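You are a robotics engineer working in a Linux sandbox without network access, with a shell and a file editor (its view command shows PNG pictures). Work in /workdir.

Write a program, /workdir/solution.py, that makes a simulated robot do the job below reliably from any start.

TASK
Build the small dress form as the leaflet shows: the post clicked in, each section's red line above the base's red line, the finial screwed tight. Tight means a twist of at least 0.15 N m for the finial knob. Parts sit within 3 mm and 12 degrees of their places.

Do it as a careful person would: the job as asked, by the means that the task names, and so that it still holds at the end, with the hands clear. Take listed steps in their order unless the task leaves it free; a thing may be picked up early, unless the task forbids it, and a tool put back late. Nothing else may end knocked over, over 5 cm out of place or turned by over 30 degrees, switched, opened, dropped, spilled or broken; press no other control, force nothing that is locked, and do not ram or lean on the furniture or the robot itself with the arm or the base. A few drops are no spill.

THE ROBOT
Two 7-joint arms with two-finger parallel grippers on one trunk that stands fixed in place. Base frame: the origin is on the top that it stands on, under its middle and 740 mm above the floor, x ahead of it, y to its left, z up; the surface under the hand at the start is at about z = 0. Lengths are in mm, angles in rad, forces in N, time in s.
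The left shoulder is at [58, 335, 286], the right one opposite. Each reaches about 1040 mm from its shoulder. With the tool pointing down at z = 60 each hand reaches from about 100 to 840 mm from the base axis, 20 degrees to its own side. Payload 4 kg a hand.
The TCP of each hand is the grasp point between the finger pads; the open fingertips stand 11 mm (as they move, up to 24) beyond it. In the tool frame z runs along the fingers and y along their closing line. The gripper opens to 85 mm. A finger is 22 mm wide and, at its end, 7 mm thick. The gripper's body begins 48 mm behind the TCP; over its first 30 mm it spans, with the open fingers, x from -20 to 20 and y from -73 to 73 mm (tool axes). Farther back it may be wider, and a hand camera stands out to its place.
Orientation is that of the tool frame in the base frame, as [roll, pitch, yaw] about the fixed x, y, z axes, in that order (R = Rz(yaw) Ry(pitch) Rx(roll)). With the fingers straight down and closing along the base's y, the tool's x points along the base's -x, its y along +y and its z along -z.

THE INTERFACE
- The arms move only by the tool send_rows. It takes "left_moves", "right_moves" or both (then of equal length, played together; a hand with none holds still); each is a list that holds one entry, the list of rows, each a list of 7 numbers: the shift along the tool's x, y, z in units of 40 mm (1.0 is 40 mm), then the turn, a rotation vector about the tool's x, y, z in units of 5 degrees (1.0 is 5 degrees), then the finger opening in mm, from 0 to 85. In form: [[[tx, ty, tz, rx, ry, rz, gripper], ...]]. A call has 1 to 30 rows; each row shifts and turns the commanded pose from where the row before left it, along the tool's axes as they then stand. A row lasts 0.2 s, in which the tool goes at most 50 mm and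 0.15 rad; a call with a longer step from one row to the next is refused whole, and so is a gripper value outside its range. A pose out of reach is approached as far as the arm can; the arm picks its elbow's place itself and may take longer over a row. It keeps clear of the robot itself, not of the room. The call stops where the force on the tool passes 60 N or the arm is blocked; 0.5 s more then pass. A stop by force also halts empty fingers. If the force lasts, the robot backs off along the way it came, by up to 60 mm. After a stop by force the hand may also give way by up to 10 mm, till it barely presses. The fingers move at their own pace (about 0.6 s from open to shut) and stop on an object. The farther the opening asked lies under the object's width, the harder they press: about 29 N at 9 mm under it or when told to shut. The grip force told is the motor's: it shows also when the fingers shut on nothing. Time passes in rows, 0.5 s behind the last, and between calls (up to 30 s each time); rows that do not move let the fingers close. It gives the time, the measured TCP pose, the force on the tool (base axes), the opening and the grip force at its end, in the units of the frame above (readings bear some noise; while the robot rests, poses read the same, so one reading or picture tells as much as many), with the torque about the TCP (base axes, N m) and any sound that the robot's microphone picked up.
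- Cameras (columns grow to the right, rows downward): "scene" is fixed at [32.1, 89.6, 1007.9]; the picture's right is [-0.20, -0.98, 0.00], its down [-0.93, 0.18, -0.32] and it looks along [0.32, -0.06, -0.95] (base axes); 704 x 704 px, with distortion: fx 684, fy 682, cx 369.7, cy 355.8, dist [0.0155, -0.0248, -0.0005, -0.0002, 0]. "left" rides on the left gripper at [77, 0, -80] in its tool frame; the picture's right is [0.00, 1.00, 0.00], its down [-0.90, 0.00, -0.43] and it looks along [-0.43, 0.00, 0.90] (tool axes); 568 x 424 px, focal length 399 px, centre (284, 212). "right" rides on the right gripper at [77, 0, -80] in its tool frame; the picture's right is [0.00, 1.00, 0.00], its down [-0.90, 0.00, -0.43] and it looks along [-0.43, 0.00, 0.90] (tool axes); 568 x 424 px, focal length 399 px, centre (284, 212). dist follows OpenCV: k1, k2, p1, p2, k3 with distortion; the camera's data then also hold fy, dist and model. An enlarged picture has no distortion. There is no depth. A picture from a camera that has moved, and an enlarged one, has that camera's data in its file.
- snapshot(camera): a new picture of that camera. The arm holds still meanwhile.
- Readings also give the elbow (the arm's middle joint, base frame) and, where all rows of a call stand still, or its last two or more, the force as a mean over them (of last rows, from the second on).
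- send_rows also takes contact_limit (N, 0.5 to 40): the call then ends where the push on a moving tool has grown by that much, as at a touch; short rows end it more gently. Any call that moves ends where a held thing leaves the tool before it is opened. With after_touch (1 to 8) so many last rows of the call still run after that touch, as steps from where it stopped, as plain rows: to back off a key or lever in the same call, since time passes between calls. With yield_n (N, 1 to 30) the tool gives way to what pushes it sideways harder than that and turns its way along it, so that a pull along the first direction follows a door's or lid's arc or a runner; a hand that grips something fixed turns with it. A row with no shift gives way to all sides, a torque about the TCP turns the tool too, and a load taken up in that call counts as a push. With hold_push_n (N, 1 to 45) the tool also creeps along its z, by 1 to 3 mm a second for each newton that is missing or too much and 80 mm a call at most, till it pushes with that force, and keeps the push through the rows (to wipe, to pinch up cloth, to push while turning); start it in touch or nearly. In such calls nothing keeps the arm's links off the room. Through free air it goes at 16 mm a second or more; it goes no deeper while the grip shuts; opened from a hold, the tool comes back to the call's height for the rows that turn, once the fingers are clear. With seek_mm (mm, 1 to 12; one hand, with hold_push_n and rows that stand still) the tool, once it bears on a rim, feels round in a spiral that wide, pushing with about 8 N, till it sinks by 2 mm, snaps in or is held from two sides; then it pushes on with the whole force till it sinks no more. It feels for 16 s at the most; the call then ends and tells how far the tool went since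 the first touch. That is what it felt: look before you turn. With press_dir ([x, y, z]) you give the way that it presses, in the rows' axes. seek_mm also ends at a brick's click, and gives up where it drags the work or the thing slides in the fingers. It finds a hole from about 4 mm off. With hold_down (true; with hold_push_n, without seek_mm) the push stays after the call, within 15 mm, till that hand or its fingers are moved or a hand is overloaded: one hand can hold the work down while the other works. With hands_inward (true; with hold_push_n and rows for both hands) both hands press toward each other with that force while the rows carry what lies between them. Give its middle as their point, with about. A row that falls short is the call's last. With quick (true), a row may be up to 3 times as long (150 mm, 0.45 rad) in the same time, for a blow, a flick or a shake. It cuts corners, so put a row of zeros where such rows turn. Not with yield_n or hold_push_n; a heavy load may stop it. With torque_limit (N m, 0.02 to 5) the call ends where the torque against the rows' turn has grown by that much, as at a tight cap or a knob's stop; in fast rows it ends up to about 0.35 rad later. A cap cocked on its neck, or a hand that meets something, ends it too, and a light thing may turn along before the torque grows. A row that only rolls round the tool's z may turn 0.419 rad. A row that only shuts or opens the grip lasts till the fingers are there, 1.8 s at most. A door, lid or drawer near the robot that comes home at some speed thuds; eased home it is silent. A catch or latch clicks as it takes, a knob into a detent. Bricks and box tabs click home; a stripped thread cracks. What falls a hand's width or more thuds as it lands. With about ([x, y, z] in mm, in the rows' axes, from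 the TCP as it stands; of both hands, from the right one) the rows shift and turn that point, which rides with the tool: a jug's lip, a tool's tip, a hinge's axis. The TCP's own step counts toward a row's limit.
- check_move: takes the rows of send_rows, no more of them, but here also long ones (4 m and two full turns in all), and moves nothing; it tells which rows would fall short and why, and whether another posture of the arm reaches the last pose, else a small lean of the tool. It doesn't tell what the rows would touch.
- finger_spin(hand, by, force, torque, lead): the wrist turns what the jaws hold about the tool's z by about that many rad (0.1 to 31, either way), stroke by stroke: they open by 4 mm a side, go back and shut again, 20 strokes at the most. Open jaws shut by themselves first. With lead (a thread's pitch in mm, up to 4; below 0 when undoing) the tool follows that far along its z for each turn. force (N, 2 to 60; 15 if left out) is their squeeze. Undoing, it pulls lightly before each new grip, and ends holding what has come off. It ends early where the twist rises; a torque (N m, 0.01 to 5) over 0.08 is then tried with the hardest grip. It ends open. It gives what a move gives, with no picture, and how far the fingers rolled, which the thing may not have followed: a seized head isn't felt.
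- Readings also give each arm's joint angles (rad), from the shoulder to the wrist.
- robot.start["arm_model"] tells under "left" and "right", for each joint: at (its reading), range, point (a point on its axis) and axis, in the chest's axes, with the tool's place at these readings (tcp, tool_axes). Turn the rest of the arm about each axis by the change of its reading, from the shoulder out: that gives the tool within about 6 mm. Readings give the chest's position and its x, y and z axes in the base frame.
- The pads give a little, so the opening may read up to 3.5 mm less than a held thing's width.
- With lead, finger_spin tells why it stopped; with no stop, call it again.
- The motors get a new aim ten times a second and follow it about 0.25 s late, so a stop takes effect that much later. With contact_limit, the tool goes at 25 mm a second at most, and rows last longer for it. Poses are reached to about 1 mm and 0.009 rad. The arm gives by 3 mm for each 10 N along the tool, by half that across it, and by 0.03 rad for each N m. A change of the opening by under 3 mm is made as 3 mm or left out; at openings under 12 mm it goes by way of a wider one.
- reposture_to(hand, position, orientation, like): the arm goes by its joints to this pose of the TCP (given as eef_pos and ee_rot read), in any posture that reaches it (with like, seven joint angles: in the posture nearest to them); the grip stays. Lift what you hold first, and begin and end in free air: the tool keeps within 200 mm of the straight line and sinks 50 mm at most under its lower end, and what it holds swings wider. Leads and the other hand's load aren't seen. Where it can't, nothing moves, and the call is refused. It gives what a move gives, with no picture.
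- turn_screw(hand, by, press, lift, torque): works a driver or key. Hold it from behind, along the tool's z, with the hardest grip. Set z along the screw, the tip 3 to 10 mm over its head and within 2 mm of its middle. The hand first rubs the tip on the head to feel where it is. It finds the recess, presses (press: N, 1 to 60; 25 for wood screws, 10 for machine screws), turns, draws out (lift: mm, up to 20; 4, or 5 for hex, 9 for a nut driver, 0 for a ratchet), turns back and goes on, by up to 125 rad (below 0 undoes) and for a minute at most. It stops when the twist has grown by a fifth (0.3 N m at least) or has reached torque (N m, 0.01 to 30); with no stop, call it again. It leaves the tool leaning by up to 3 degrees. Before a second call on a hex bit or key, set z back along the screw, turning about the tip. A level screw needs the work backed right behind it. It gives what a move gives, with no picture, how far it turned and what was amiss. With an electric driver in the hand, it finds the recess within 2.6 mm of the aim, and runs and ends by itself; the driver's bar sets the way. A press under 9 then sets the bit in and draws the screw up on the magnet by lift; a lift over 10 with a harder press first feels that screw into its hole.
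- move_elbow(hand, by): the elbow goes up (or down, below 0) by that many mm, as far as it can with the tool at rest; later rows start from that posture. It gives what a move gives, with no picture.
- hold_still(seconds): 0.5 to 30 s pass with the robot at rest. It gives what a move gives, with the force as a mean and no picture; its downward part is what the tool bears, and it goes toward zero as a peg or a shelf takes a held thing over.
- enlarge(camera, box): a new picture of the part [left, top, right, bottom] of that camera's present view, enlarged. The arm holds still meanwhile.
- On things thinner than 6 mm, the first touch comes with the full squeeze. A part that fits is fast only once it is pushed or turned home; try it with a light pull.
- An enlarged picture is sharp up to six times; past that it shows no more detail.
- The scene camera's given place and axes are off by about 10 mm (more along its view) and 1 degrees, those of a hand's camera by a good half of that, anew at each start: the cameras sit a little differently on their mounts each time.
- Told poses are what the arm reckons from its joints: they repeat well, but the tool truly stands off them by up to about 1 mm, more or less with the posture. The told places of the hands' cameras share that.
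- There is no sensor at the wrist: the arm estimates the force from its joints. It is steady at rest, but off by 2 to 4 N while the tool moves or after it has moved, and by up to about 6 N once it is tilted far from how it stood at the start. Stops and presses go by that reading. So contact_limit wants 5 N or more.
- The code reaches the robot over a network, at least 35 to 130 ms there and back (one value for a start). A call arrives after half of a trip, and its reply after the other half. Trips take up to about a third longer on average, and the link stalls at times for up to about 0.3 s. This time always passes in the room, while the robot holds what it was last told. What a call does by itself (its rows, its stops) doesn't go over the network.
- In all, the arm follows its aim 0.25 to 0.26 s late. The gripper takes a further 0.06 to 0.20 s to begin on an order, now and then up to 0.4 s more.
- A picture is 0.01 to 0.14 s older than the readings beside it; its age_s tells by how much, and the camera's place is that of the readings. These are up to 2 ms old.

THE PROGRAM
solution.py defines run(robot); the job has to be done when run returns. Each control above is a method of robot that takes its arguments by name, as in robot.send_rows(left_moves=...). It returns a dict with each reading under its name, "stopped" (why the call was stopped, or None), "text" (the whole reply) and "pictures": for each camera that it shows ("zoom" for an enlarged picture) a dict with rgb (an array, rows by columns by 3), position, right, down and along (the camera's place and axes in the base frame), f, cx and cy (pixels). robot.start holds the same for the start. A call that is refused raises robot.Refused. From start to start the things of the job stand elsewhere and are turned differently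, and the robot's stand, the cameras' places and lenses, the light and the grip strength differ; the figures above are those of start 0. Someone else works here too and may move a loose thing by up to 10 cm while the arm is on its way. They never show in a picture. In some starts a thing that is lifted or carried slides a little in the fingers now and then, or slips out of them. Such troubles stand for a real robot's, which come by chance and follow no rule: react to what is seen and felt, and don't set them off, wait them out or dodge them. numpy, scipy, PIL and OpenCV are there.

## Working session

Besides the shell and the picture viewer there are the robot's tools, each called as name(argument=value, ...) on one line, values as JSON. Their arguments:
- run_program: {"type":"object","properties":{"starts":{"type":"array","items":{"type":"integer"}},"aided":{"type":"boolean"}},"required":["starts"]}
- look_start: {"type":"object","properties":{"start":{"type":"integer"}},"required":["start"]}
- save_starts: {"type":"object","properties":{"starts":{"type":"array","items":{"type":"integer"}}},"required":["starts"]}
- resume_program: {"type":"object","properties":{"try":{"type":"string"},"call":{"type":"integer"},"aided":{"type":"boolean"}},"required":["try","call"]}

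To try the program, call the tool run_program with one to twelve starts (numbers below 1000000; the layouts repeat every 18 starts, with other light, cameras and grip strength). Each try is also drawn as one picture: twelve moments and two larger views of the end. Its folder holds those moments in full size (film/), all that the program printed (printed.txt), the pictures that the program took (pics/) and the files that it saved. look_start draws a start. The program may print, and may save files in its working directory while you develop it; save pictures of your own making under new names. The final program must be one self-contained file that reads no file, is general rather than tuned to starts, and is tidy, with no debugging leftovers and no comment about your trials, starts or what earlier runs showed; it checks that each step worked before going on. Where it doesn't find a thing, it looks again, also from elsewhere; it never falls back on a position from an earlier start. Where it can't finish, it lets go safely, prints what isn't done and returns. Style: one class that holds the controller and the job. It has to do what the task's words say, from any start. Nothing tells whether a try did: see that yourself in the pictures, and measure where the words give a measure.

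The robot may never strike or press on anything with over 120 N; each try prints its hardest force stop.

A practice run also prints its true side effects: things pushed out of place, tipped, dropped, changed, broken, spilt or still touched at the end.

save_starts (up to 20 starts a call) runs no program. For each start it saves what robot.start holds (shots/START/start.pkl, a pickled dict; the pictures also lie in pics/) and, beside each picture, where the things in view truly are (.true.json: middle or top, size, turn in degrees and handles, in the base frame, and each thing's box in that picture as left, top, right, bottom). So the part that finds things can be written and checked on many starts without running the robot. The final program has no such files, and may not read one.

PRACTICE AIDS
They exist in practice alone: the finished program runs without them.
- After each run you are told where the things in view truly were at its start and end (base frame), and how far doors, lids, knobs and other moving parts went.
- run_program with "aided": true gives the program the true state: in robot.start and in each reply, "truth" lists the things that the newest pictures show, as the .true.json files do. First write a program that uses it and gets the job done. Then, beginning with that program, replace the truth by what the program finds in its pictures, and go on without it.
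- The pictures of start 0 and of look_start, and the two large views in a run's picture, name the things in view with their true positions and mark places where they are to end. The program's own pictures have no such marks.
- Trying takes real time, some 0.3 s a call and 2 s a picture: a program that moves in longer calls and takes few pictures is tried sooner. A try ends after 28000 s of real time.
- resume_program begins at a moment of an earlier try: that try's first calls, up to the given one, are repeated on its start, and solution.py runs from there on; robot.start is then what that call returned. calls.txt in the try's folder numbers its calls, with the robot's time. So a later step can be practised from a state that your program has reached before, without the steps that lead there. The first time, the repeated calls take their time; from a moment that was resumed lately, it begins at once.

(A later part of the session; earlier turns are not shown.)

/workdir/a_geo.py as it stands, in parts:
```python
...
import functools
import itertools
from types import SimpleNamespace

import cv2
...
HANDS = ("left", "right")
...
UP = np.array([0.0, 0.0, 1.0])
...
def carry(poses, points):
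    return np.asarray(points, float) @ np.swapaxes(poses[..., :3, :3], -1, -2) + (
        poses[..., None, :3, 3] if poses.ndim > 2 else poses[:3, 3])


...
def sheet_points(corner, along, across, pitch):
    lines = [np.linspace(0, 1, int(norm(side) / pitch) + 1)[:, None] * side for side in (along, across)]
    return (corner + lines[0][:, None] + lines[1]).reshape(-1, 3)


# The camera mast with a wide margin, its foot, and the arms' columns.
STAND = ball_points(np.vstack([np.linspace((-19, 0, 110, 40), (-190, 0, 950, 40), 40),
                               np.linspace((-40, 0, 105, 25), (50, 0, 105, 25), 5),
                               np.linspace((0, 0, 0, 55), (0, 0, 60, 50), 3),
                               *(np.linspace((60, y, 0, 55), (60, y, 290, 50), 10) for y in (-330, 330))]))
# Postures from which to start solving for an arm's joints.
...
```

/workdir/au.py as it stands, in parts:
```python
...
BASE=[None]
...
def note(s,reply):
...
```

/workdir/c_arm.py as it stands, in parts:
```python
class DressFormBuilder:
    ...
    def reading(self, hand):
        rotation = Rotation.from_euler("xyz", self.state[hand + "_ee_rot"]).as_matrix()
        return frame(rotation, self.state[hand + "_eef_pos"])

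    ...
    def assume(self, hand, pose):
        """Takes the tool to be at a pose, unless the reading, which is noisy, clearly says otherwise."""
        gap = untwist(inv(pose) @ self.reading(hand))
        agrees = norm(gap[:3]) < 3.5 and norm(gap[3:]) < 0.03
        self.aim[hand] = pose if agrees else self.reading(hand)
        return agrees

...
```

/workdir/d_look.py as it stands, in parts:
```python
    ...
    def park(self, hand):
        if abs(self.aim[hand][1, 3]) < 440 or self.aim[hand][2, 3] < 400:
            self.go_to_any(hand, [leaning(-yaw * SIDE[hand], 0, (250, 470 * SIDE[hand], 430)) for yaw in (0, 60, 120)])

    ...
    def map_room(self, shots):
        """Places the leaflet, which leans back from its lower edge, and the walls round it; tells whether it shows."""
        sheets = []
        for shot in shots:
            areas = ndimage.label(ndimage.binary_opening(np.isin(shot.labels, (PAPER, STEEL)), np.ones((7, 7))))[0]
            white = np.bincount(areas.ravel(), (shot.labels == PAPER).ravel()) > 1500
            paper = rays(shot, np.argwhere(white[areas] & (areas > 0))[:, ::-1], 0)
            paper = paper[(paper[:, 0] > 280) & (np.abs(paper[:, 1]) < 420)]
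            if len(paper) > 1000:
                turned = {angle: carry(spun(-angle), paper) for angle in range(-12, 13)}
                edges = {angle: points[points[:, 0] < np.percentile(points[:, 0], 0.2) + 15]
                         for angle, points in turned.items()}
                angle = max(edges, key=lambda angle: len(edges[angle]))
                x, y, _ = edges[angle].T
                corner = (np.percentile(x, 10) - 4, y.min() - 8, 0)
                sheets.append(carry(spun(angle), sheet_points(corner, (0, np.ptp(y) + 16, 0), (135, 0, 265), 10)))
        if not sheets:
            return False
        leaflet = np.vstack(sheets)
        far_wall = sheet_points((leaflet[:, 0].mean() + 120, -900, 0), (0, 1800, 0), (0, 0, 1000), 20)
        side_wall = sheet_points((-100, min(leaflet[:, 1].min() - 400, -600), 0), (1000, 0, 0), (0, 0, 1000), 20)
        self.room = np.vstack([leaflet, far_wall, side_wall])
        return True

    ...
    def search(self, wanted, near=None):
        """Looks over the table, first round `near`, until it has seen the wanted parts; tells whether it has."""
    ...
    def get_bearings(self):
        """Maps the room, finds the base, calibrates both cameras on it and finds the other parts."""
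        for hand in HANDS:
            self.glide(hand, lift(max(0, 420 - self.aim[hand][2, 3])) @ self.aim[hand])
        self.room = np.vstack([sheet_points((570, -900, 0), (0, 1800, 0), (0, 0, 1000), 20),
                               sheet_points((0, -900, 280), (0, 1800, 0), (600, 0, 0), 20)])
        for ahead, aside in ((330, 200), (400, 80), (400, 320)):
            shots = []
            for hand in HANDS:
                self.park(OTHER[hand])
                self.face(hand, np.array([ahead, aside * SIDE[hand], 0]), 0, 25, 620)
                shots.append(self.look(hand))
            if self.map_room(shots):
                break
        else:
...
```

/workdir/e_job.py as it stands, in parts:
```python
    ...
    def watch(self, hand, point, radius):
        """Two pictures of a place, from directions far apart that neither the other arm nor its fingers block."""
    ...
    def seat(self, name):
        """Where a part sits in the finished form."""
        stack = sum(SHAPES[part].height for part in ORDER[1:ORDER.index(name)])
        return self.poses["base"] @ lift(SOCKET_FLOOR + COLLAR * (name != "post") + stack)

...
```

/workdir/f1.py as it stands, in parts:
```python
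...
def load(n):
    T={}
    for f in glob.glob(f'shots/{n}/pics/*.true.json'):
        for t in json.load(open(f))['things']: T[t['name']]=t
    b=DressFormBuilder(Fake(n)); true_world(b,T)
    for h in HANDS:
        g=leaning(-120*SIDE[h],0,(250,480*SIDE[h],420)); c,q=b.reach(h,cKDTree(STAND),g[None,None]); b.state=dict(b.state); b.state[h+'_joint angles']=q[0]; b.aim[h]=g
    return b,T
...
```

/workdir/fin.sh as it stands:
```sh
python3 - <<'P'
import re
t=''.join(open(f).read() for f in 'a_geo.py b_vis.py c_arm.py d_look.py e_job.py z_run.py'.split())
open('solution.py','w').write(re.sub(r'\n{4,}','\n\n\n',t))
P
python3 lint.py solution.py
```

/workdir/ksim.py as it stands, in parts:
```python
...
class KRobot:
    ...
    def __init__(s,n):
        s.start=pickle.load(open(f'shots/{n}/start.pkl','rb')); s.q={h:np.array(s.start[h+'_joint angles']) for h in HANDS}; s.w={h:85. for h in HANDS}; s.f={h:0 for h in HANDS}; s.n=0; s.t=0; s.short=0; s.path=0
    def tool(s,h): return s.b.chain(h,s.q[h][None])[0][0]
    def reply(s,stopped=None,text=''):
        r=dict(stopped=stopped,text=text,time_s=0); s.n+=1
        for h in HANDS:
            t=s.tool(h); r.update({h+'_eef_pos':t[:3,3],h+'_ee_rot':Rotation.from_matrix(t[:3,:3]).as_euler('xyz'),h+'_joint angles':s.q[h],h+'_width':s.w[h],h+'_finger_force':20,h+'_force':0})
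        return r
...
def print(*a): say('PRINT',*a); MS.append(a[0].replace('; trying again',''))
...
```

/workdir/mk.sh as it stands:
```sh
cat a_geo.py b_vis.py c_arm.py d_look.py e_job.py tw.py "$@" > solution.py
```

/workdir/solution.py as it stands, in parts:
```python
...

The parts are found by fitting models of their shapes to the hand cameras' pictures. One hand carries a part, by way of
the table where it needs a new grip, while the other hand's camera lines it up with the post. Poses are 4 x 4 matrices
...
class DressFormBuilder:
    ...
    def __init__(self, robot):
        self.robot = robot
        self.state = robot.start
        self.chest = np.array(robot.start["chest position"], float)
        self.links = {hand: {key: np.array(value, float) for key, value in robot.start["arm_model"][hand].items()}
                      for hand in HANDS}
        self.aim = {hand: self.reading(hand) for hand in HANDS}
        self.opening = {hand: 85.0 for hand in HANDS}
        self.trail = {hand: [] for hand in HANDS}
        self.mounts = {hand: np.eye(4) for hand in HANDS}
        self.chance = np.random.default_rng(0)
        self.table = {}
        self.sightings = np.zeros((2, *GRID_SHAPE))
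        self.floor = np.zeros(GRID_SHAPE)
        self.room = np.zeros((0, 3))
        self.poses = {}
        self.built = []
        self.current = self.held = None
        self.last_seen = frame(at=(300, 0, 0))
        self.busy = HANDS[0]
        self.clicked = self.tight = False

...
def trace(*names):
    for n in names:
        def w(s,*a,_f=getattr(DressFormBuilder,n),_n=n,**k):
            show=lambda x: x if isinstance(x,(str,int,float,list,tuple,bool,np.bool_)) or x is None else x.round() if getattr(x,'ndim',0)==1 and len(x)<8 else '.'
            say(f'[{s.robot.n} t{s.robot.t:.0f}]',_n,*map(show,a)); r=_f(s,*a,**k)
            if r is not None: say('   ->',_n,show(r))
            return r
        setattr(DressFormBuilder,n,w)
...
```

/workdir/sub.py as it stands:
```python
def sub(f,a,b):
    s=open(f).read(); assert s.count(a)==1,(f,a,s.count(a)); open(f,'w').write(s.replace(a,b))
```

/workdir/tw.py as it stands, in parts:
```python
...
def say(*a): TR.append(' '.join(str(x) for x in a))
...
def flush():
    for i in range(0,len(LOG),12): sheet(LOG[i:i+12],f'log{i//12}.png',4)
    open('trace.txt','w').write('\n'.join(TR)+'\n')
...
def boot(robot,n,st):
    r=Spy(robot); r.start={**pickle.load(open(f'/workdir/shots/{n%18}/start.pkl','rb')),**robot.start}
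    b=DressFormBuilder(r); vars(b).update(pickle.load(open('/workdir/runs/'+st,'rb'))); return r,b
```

View /workdir/v/mast.png

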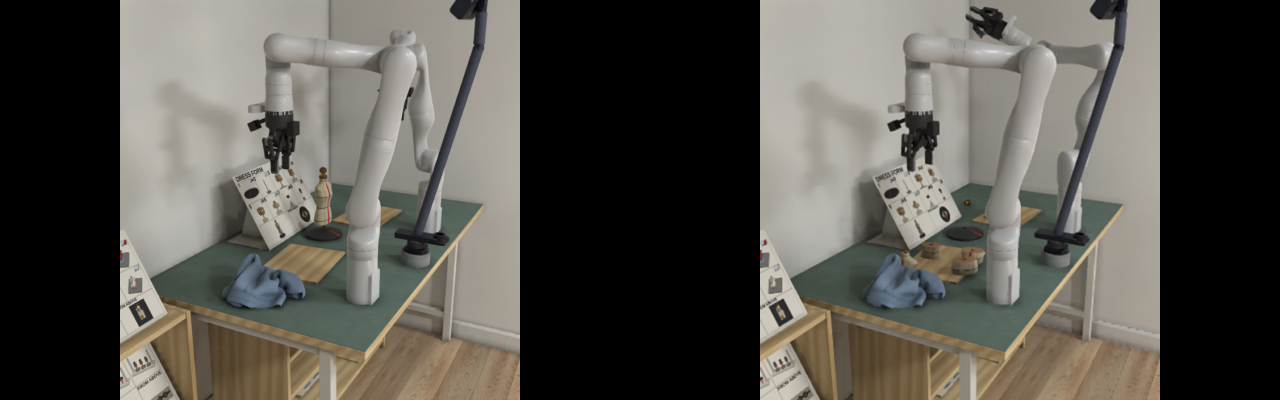

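```bash
cd /workdir; sh fin.sh >/dev/null; python3 - <<'E'
import pickle,cv2,numpy as np
from solution import *
out=[]
for n in (2,11):
    p=pickle.load(open(f'shots/{n}/start.pkl','rb'))['pictures']['scene']
    im=np.ascontiguousarray(p['rgb'][...,::-1]); R=np.column_stack([p['right'],p['down'],p['along']])
    def px(P):
        l=(np.array(P,float)-p['position'])@R; return (int(p['cx']+p['f']*l[0]/l[2]),int(p['cy']+p['f']*l[1]/l[2]))
    for x in (-300,-200,-100,0):
        for z in (700,800,900,1000):
            cv2.circle(im,px((x,0,z)),2,(0,0,255),-1)
    for x in (-300,-200,-100,0): cv2.putText(im,str(x),px((x,0,690)),0,.35,(0,0,200))
    for z in (700,800,900,1000): cv2.putText(im,str(z),px((40,0,z)),0,.35,(0,0,200))
    cv2.line(im,px((-19,0,110)),px((-190,0,950)),(0,255,255),1)
    out.append(im[:420,250:])
cv2.imwrite('v/mast.png',np.hstack(out))
E
```

```text
(no output)
```

View /workdir/v/mast.png

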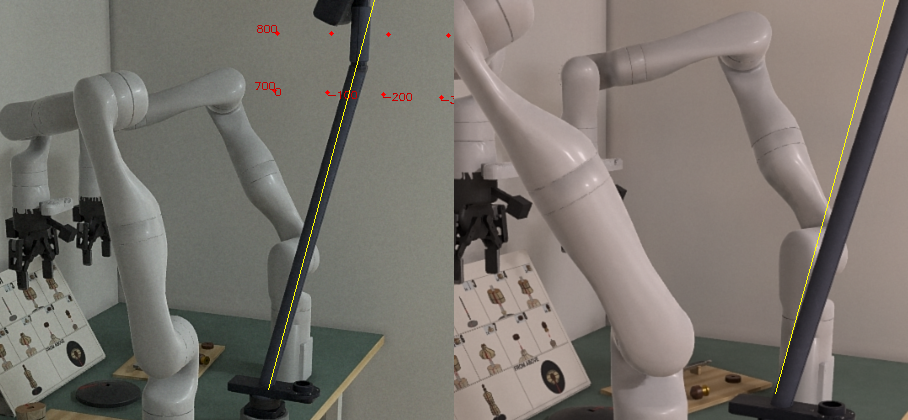

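```bash
cd /workdir; python3 - <<'E'
from sub import sub
sub('a_geo.py',"# The camera mast with a wide margin, its foot, and the arms' columns.","# The robot's mast with a wide margin, its head and foot, and the arms' columns.")
sub('a_geo.py','''(-190, 0, 950, 40), 40),
''','''(-190, 0, 950, 40), 40),
                               np.linspace((-150, 0, 870, 75), (-90, 0, 850, 75), 5),
''')
sub('a_geo.py','''    return (corner + lines[0][:, None] + lines[1]).reshape(-1, 3)
''','''    return (corner + lines[0][:, None] + lines[1]).reshape(-1, 3)


def walls(ahead, aside):
    """The wall beyond the table and the one to its right, as far as an arm can get."""
    return np.vstack([sheet_points((ahead, -900, 0), (0, 2200, 0), (0, 0, 1400), 25),
                      sheet_points((-900, aside, 0), (ahead + 900, 0, 0), (0, 0, 1400), 25)])
''')
sub('d_look.py','''        far_wall = sheet_points((leaflet[:, 0].mean() + 120, -900, 0), (0, 1800, 0), (0, 0, 1000), 20)
        side_wall = sheet_points((-100, min(leaflet[:, 1].min() - 400, -600), 0), (1000, 0, 0), (0, 0, 1000), 20)
        self.room = np.vstack([leaflet, far_wall, side_wall])
''','''        self.room = np.vstack([leaflet, walls(leaflet[:, 0].mean() + 120, min(leaflet[:, 1].min() - 400, -600))])
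''')
sub('d_look.py','''        self.room = np.vstack([sheet_points((570, -900, 0), (0, 1800, 0), (0, 0, 1000), 20),
                               sheet_points((0, -900, 280), (0, 1800, 0), (600, 0, 0), 20)])
''','''        self.room = np.vstack([walls(570, -620), sheet_points((0, -900, 280), (0, 1800, 0), (600, 0, 0), 20)])
''')
E
grep -n "def note" -A14 c_arm.py; python3 - <<'E'
import pickle,glob,json,numpy as np
for n in range(18):
    T={}
    for f in glob.glob(f'/workdir/shots/{n}/pics/*.true.json'):
        j=json.load(open(f)); j=j if isinstance(j,list) else j.get('things',j)
        for t in j: T[t['name']]=t
    g=lambda k:T.get(k,{}).get('centre')
    print(n,g('dress form leaflet'),g('post parts board'),g('blue sample shorts'))
E
```

```text
159:    def note(self, reply):
160-        """Takes in a reply, and notices the post's click and when the held part has gone from the fingers."""
161-        self.state = reply
162-        self.clicked |= "snap" in reply["text"]
163-        for hand in HANDS:
164-            self.assume(hand, self.aim[hand])
165-        held = self.held
166-        if held and (reply[held.hand + "_width"] < 0.4 * held.width or reply[held.hand + "_finger_force"] < 0.8
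167-                     or "left the tool" in reply["text"]):
168-            self.last_seen, self.held = self.carried(), None
169-            raise Mishap("it slipped out of the fingers")
170-        return reply
171-
172-    def send(self, hand, rows, **options):
173-        return self.note(self.robot.send_rows(**{hand + "_moves": [rows]}, **options))
0 [608.0, -21.0, 133.0] [362.0, -277.0, 14.0] [350.0, 543.0, 31.0]
1 [542.0, -107.0, 133.0] [315.0, -335.0, 14.0] [300.0, 493.0, 31.0]
2 [618.0, -54.0, 133.0] [358.0, -300.0, 14.0] [349.0, 493.0, 31.0]
3 [484.0, -108.0, 133.0] [230.0, -345.0, 14.0] None
4 [568.0, -55.0, 133.0] [277.0, -321.0, 14.0] [299.0, 493.0, 31.0]
5 [518.0, -33.0, 133.0] [283.0, -329.0, 14.0] [249.0, 493.0, 31.0]
6 [609.0, 70.0, 133.0] [366.0, -206.0, 14.0] [349.0, 593.0, 31.0]
7 [562.0, 10.0, 133.0] [302.0, -240.0, 14.0] [299.0, 543.0, 31.0]
8 [514.0, 76.0, 133.0] [252.0, -190.0, 14.0] [250.0, 593.0, 31.0]
9 [612.0, -40.0, 133.0] [380.0, -298.0, 14.0] [350.0, 493.0, 31.0]
10 [607.0, -59.0, 133.0] [340.0, -368.0, 14.0] [349.0, 443.0, 31.0]
11 [562.0, -40.0, 133.0] [287.0, -316.0, 14.0] [299.0, 493.0, 31.0]
12 [550.0, -42.0, 133.0] [281.0, -313.0, 14.0] None
13 [504.0, -69.0, 133.0] [248.0, -246.0, 14.0] [250.0, 543.0, 31.0]
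14 [605.0, -136.0, 133.0] [345.0, -389.0, 14.0] [349.0, 393.0, 31.0]
15 [558.0, -51.0, 133.0] [275.0, -296.0, 14.0] [299.0, 493.0, 31.0]
16 [605.0, -121.0, 133.0] [340.0, -360.0, 14.0] [349.0, 443.0, 31.0]
17 [559.0, -56.0, 133.0] [296.0, -287.0, 14.0] [299.0, 493.0, 31.0]
```

```bash
cd /workdir; python3 - <<'E'
from sub import sub
sub('d_look.py','leaflet[:, 1].min() - 400, -600','leaflet[:, 1].min() - 385, -600')
sub('c_arm.py','''        """Takes in a reply, and notices the post's click and when the held part has gone from the fingers."""
''','''        """Takes in a reply: the post's click, a place where an arm touched something, a part gone from the fingers."""
''')
sub('c_arm.py','''            self.assume(hand, self.aim[hand])
        held = self.held
''','''            self.assume(hand, self.aim[hand])
            if re.search(hand + r" [a-z ]*arm leant", reply["text"]):
                self.room = np.vstack([self.room, reply[hand + "_elbow"]])
        held = self.held
''')
sub('a_geo.py','import itertools\n','import itertools\nimport re\n')
E
sh fin.sh
cat > p3.py <<'E'
def run(robot):
    r,b=boot(robot,62,'055_start62/state_disc.pkl')
    b.aim={h:b.reading(h) for h in HANDS}; n=len(b.room)
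    lf=b.room[(b.room[:,2]<280)&(b.room[:,1]>-590)&(b.room[:,0]<b.room[:,0].max()-5)]
    b.room=np.vstack([lf,walls(b.room[:,0].max(),-600)]); n=len(b.room)
    b.note(robot.start); say('added',len(b.room)-n); VERB[0]=0
    p=carry(b.seat('disc'),UP*30)
    for i in range(3):
        b.park('right'); say('parked',b.aim['right'][:3,3],b.state['right_elbow'])
        b.watch('right',p,40); say('watched',b.aim['right'][:3,3],b.state['right_elbow'])
    say(AUD['min'],r.n); flush()
E
sh mk.sh e8.py au.py p3.py
```

```text
unused method __init__
unused run
1721 lines; widths Counter({110: 138, 100: 104, 120: 10})
```

resume_program(try="055_start62", call=459)

```text
start 62: the program ran to its end; ended at 1091 s after 37 calls; force stops 0; side effects: form neck is still touched; picture: runs/057_start62/film.png
truly, at the start (base frame, mm): dress form base middle [215.0, 55.0, 14.0], turned 165.0 degrees; hip section middle [187.0, 439.0, 32.0], turned -38.0 degrees; waist section middle [332.0, 260.0, 32.0], turned 20.0 degrees; bust section middle [200.0, 261.0, 30.0], turned -29.0 degrees; shoulder section middle [410.0, 388.0, 24.0], turned 141.0 degrees; neck disc middle [218.0, -160.0, 14.0], turned -104.0 degrees; form post middle [297.0, -190.0, 27.0], turned 0.0 degrees; finial knob middle [158.0, -173.0, 22.0], turned -118.0 degrees; dress form leaflet middle [514.0, 76.0, 133.0], turned -89.0 degrees; blue sample shorts middle [250.0, 593.0, 31.0], its own corners (two of the hem, then the upper outer ends) [[208.0, 553.0, 1.0], [335.0, 581.0, 2.0], [300.0, 630.0, 2.0], [164.0, 640.0, 1.0]], the middle of its top edge [253.0, 701.0, 4.0], 23% lying open; torso parts board middle [256.0, 329.0, 5.0], turned -94.0 degrees; post parts board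 middle [252.0, -190.0, 14.0], turned -90.0 degrees
truly, at the end (base frame, mm): dress form base middle [215.0, 55.0, 14.0], turned 166.0 degrees; hip section middle [215.0, 54.0, 77.0], turned 167.0 degrees; waist section middle [215.0, 55.0, 122.0], turned 165.0 degrees; bust section middle [215.0, 57.0, 165.0], turned 165.0 degrees; shoulder section middle [215.0, 56.0, 210.0], turned 165.0 degrees; neck disc middle [216.0, 54.0, 282.0], turned -84.0 degrees; form post middle [215.0, 55.0, 132.0], turned -15.0 degrees; finial knob middle [160.0, -174.0, 22.0], turned -48.0 degrees; dress form leaflet middle [514.0, 76.0, 133.0], turned -89.0 degrees; post parts board middle [252.0, -190.0, 14.0], turned -90.0 degrees; torso parts board middle [256.0, 329.0, 5.0], turned -94.0 degrees
```

```bash
cd /workdir; cat runs/057_start62/trace.txt | grep -v "\['hardest press of base, trunk or arm so far: 53 N'\]" | cut -c1-200
```

```text
    NEAR 0 right {'stand': 235, 'arm': 451, 'joint': 48, 'room': -61} run<<module><_run_code 
added 1
     ! 1 986.8 reposture_to ['the right upper arm leant on something, up to 7 N', 'hardest press of base, trunk or arm so far: 53 N']
    NEAR 1 right {'stand': 117, 'arm': 307, 'joint': 40, 'room': -62} swing<travel<go_to_any 
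parked [ 250. -470.  430.] [-22.1, -317.1, 698.0]
     ! 8 1005.6 reposture_to ['the right forearm leant on something, up to 61 N', 'hardest press of base, trunk or arm so far: 56 N', 'stopped (right hand): the arm was blocked (forearm on something o
    NEAR 8 right {'stand': 355, 'arm': 222, 'joint': 17, 'room': -61} swing<travel<watch 
     ! 9 1008.6 reposture_to ['hardest press of base, trunk or arm so far: 56 N']
    NEAR 9 right {'stand': 368, 'arm': 238, 'joint': 25, 'room': -32} swing<travel<watch 
watched [380.8   19.43 400.26] [369.9, -331.9, 569.9]
     ! 11 1012.4 reposture_to ['hardest press of base, trunk or arm so far: 56 N']
     ! 12 1015.8 reposture_to ['hardest press of base, trunk or arm so far: 56 N']
parked [ 250. -470.  430.] [3.1, -281.1, 699.9]
     ! 13 1019.6 reposture_to ['hardest press of base, trunk or arm so far: 56 N']
     ! 14 1021.2 reposture_to ['hardest press of base, trunk or arm so far: 56 N']
     ! 16 1024.9 reposture_to ['hardest press of base, trunk or arm so far: 56 N']
     ! 17 1027.9 reposture_to ['the right forearm leant on something, up to 54 N', 'hardest press of base, trunk or arm so far: 56 N', 'stopped (right hand): the arm was blocked (forearm on something 
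    NEAR 17 right {'stand': 397, 'arm': 280, 'joint': 19, 'room': -61} swing<travel<watch 
     ! 18 1030.6 reposture_to ['hardest press of base, trunk or arm so far: 56 N']
     ! 19 1033.1 reposture_to ['hardest press of base, trunk or arm so far: 56 N']
     ! 20 1037.2 reposture_to ['hardest press of base, trunk or arm so far: 56 N']
     ! 21 1040.3 reposture_to ['hardest press of base, trunk or arm so far: 56 N']
watched [-49.31 -79.42 398.74] [-59.9, -507.0, 648.9]
     ! 23 1045.1 reposture_to ['hardest press of base, trunk or arm so far: 56 N']
     ! 24 1048.3 reposture_to ['hardest press of base, trunk or arm so far: 56 N']
     ! 25 1051.5 reposture_to ['hardest press of base, trunk or arm so far: 56 N']
     ! 26 1054.3 reposture_to ['hardest press of base, trunk or arm so far: 56 N']
     ! 27 1058.2 reposture_to ['hardest press of base, trunk or arm so far: 56 N']
     ! 28 1062.2 reposture_to ['hardest press of base, trunk or arm so far: 56 N']
parked [ 250. -470.  430.] [-19.1, -315.9, 699.0]
     ! 29 1066.0 reposture_to ['hardest press of base, trunk or arm so far: 56 N']
     ! 30 1069.3 reposture_to ['hardest press of base, trunk or arm so far: 56 N']
     ! 32 1073.8 reposture_to ['hardest press of base, trunk or arm so far: 56 N']
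     ! 33 1078.1 reposture_to ['hardest press of base, trunk or arm so far: 56 N']
     ! 34 1082.5 reposture_to ['hardest press of base, trunk or arm so far: 56 N']
     ! 35 1086.5 reposture_to ['hardest press of base, trunk or arm so far: 56 N']
     ! 36 1090.4 reposture_to ['hardest press of base, trunk or arm so far: 56 N']
watched [-49.58 -78.77 398.48] [-58.8, -507.1, 648.9]
{'stand': 55.8, 'arm': 18.2, 'joint': 10.8, 'room': -61.6} 37
```

```bash
cd /workdir; grep "forearm on" runs/057_start62/trace.txt | cut -c150-420 | head -1; python3 - <<'E'
import sys,pickle,numpy as np
import solution
r=pickle.load(open('/workdir/runs/055_start62/state_disc.pkl','rb'))['room']
print('max x',r[:,0].max(),'far wall x',np.unique(r[(r[:,2]>500)&(r[:,1]>0),0]))
E
sed -i 's/lf=b.room.*/far=b.room[(b.room[:,2]>500)\&(b.room[:,1]>0),0].max(); lf=b.room[(b.room[:,2]<280)\&(b.room[:,1]>-590)\&(b.room[:,0]<far-5)]/; s/walls(b.room\[:,0\].max(),-600)/walls(far,-600)/' p3.py; sh mk.sh e8.py au.py p3.py
```

```text
 hand): the arm was blocked (forearm on something outside); the commanded pose is now the measured one']
max x 900.0 far wall x [602.34]
```

resume_program(try="055_start62", call=459)

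```text
start 62: the program ran to its end; ended at 1112 s after 41 calls; force stops 0; side effects: form neck is still touched; picture: runs/058_start62/film.png
truly, at the start (base frame, mm): dress form base middle [215.0, 55.0, 14.0], turned 165.0 degrees; hip section middle [187.0, 439.0, 32.0], turned -38.0 degrees; waist section middle [332.0, 260.0, 32.0], turned 20.0 degrees; bust section middle [200.0, 261.0, 30.0], turned -29.0 degrees; shoulder section middle [410.0, 388.0, 24.0], turned 141.0 degrees; neck disc middle [218.0, -160.0, 14.0], turned -104.0 degrees; form post middle [297.0, -190.0, 27.0], turned 0.0 degrees; finial knob middle [158.0, -173.0, 22.0], turned -118.0 degrees; dress form leaflet middle [514.0, 76.0, 133.0], turned -89.0 degrees; blue sample shorts middle [250.0, 593.0, 31.0], its own corners (two of the hem, then the upper outer ends) [[208.0, 553.0, 1.0], [335.0, 581.0, 2.0], [300.0, 630.0, 2.0], [164.0, 640.0, 1.0]], the middle of its top edge [253.0, 701.0, 4.0], 23% lying open; torso parts board middle [256.0, 329.0, 5.0], turned -94.0 degrees; post parts board middle [252.0, -190.0, 14.0], turned -90.0 degrees
truly, at the end (base frame, mm): dress form base middle [215.0, 55.0, 14.0], turned 166.0 degrees; hip section middle [215.0, 54.0, 77.0], turned 167.0 degrees; waist section middle [215.0, 55.0, 122.0], turned 165.0 degrees; bust section middle [215.0, 57.0, 165.0], turned 165.0 degrees; shoulder section middle [215.0, 56.0, 210.0], turned 165.0 degrees; neck disc middle [216.0, 54.0, 282.0], turned -84.0 degrees; form post middle [215.0, 55.0, 132.0], turned -15.0 degrees; finial knob middle [160.0, -174.0, 22.0], turned -48.0 degrees; dress form leaflet middle [514.0, 76.0, 133.0], turned -89.0 degrees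; post parts board middle [252.0, -190.0, 14.0], turned -90.0 degrees; torso parts board middle [256.0, 329.0, 5.0], turned -94.0 degrees
```

```bash
cd /workdir; cat runs/058_start62/trace.txt | grep -v "\['hardest press of base, trunk or arm so far: 53 N'\]" | cut -c1-200
```

```text
    NEAR 0 right {'stand': 235, 'arm': 451, 'joint': 48, 'room': -61} run<<module><_run_code 
added 1
     ! 1 986.8 reposture_to ['the right upper arm leant on something, up to 7 N', 'hardest press of base, trunk or arm so far: 53 N']
    NEAR 1 right {'stand': 116, 'arm': 305, 'joint': 39, 'room': -61} swing<travel<go_to_any 
parked [ 250. -470.  430.] [-22.1, -317.1, 698.0]
watched [-48.65 -78.92 398.63] [-58.0, -505.9, 649.0]
parked [ 250. -470.  430.] [-21.7, -317.1, 697.9]
    way right 12 2 5 1.2
watched [-48.94 -78.95 398.75] [10.0, -270.9, 700.2]
parked [ 250. -470.  430.] [1.0, -280.9, 700.0]
watched [-49.09 -78.49 398.96] [-58.3, -504.9, 650.0]
{'stand': 101.0, 'arm': 73.0, 'joint': 15.7, 'room': -61.3} 41
```

```bash
cd /workdir; sh fin.sh; mkdir -p bak59; cp solution.py a_geo.py b_vis.py c_arm.py d_look.py e_job.py z_run.py bak59/; cat > a.sh <<'E'
# audit summary of a batch: sh a.sh 059
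for d in runs/$1_start*; do echo "== $d $(tail -1 $d/trace.txt | cut -c1-110) $(tail -1 $d/trace.txt | grep -c finial)"; grep "PRINT\|heard: pop\|out of reach\|passed its limit\|Error\|crack\|leant\|blocked\|refused\|NOREACH" $d/trace.txt | grep -v "is built" | cut -c1-175 | head -10; grep BASE $d/trace.txt | tail -n +2; done
E
sh mk.sh e8.py au.py
```

```text
unused method __init__
unused run
1721 lines; widths Counter({110: 138, 100: 104, 120: 10})
```

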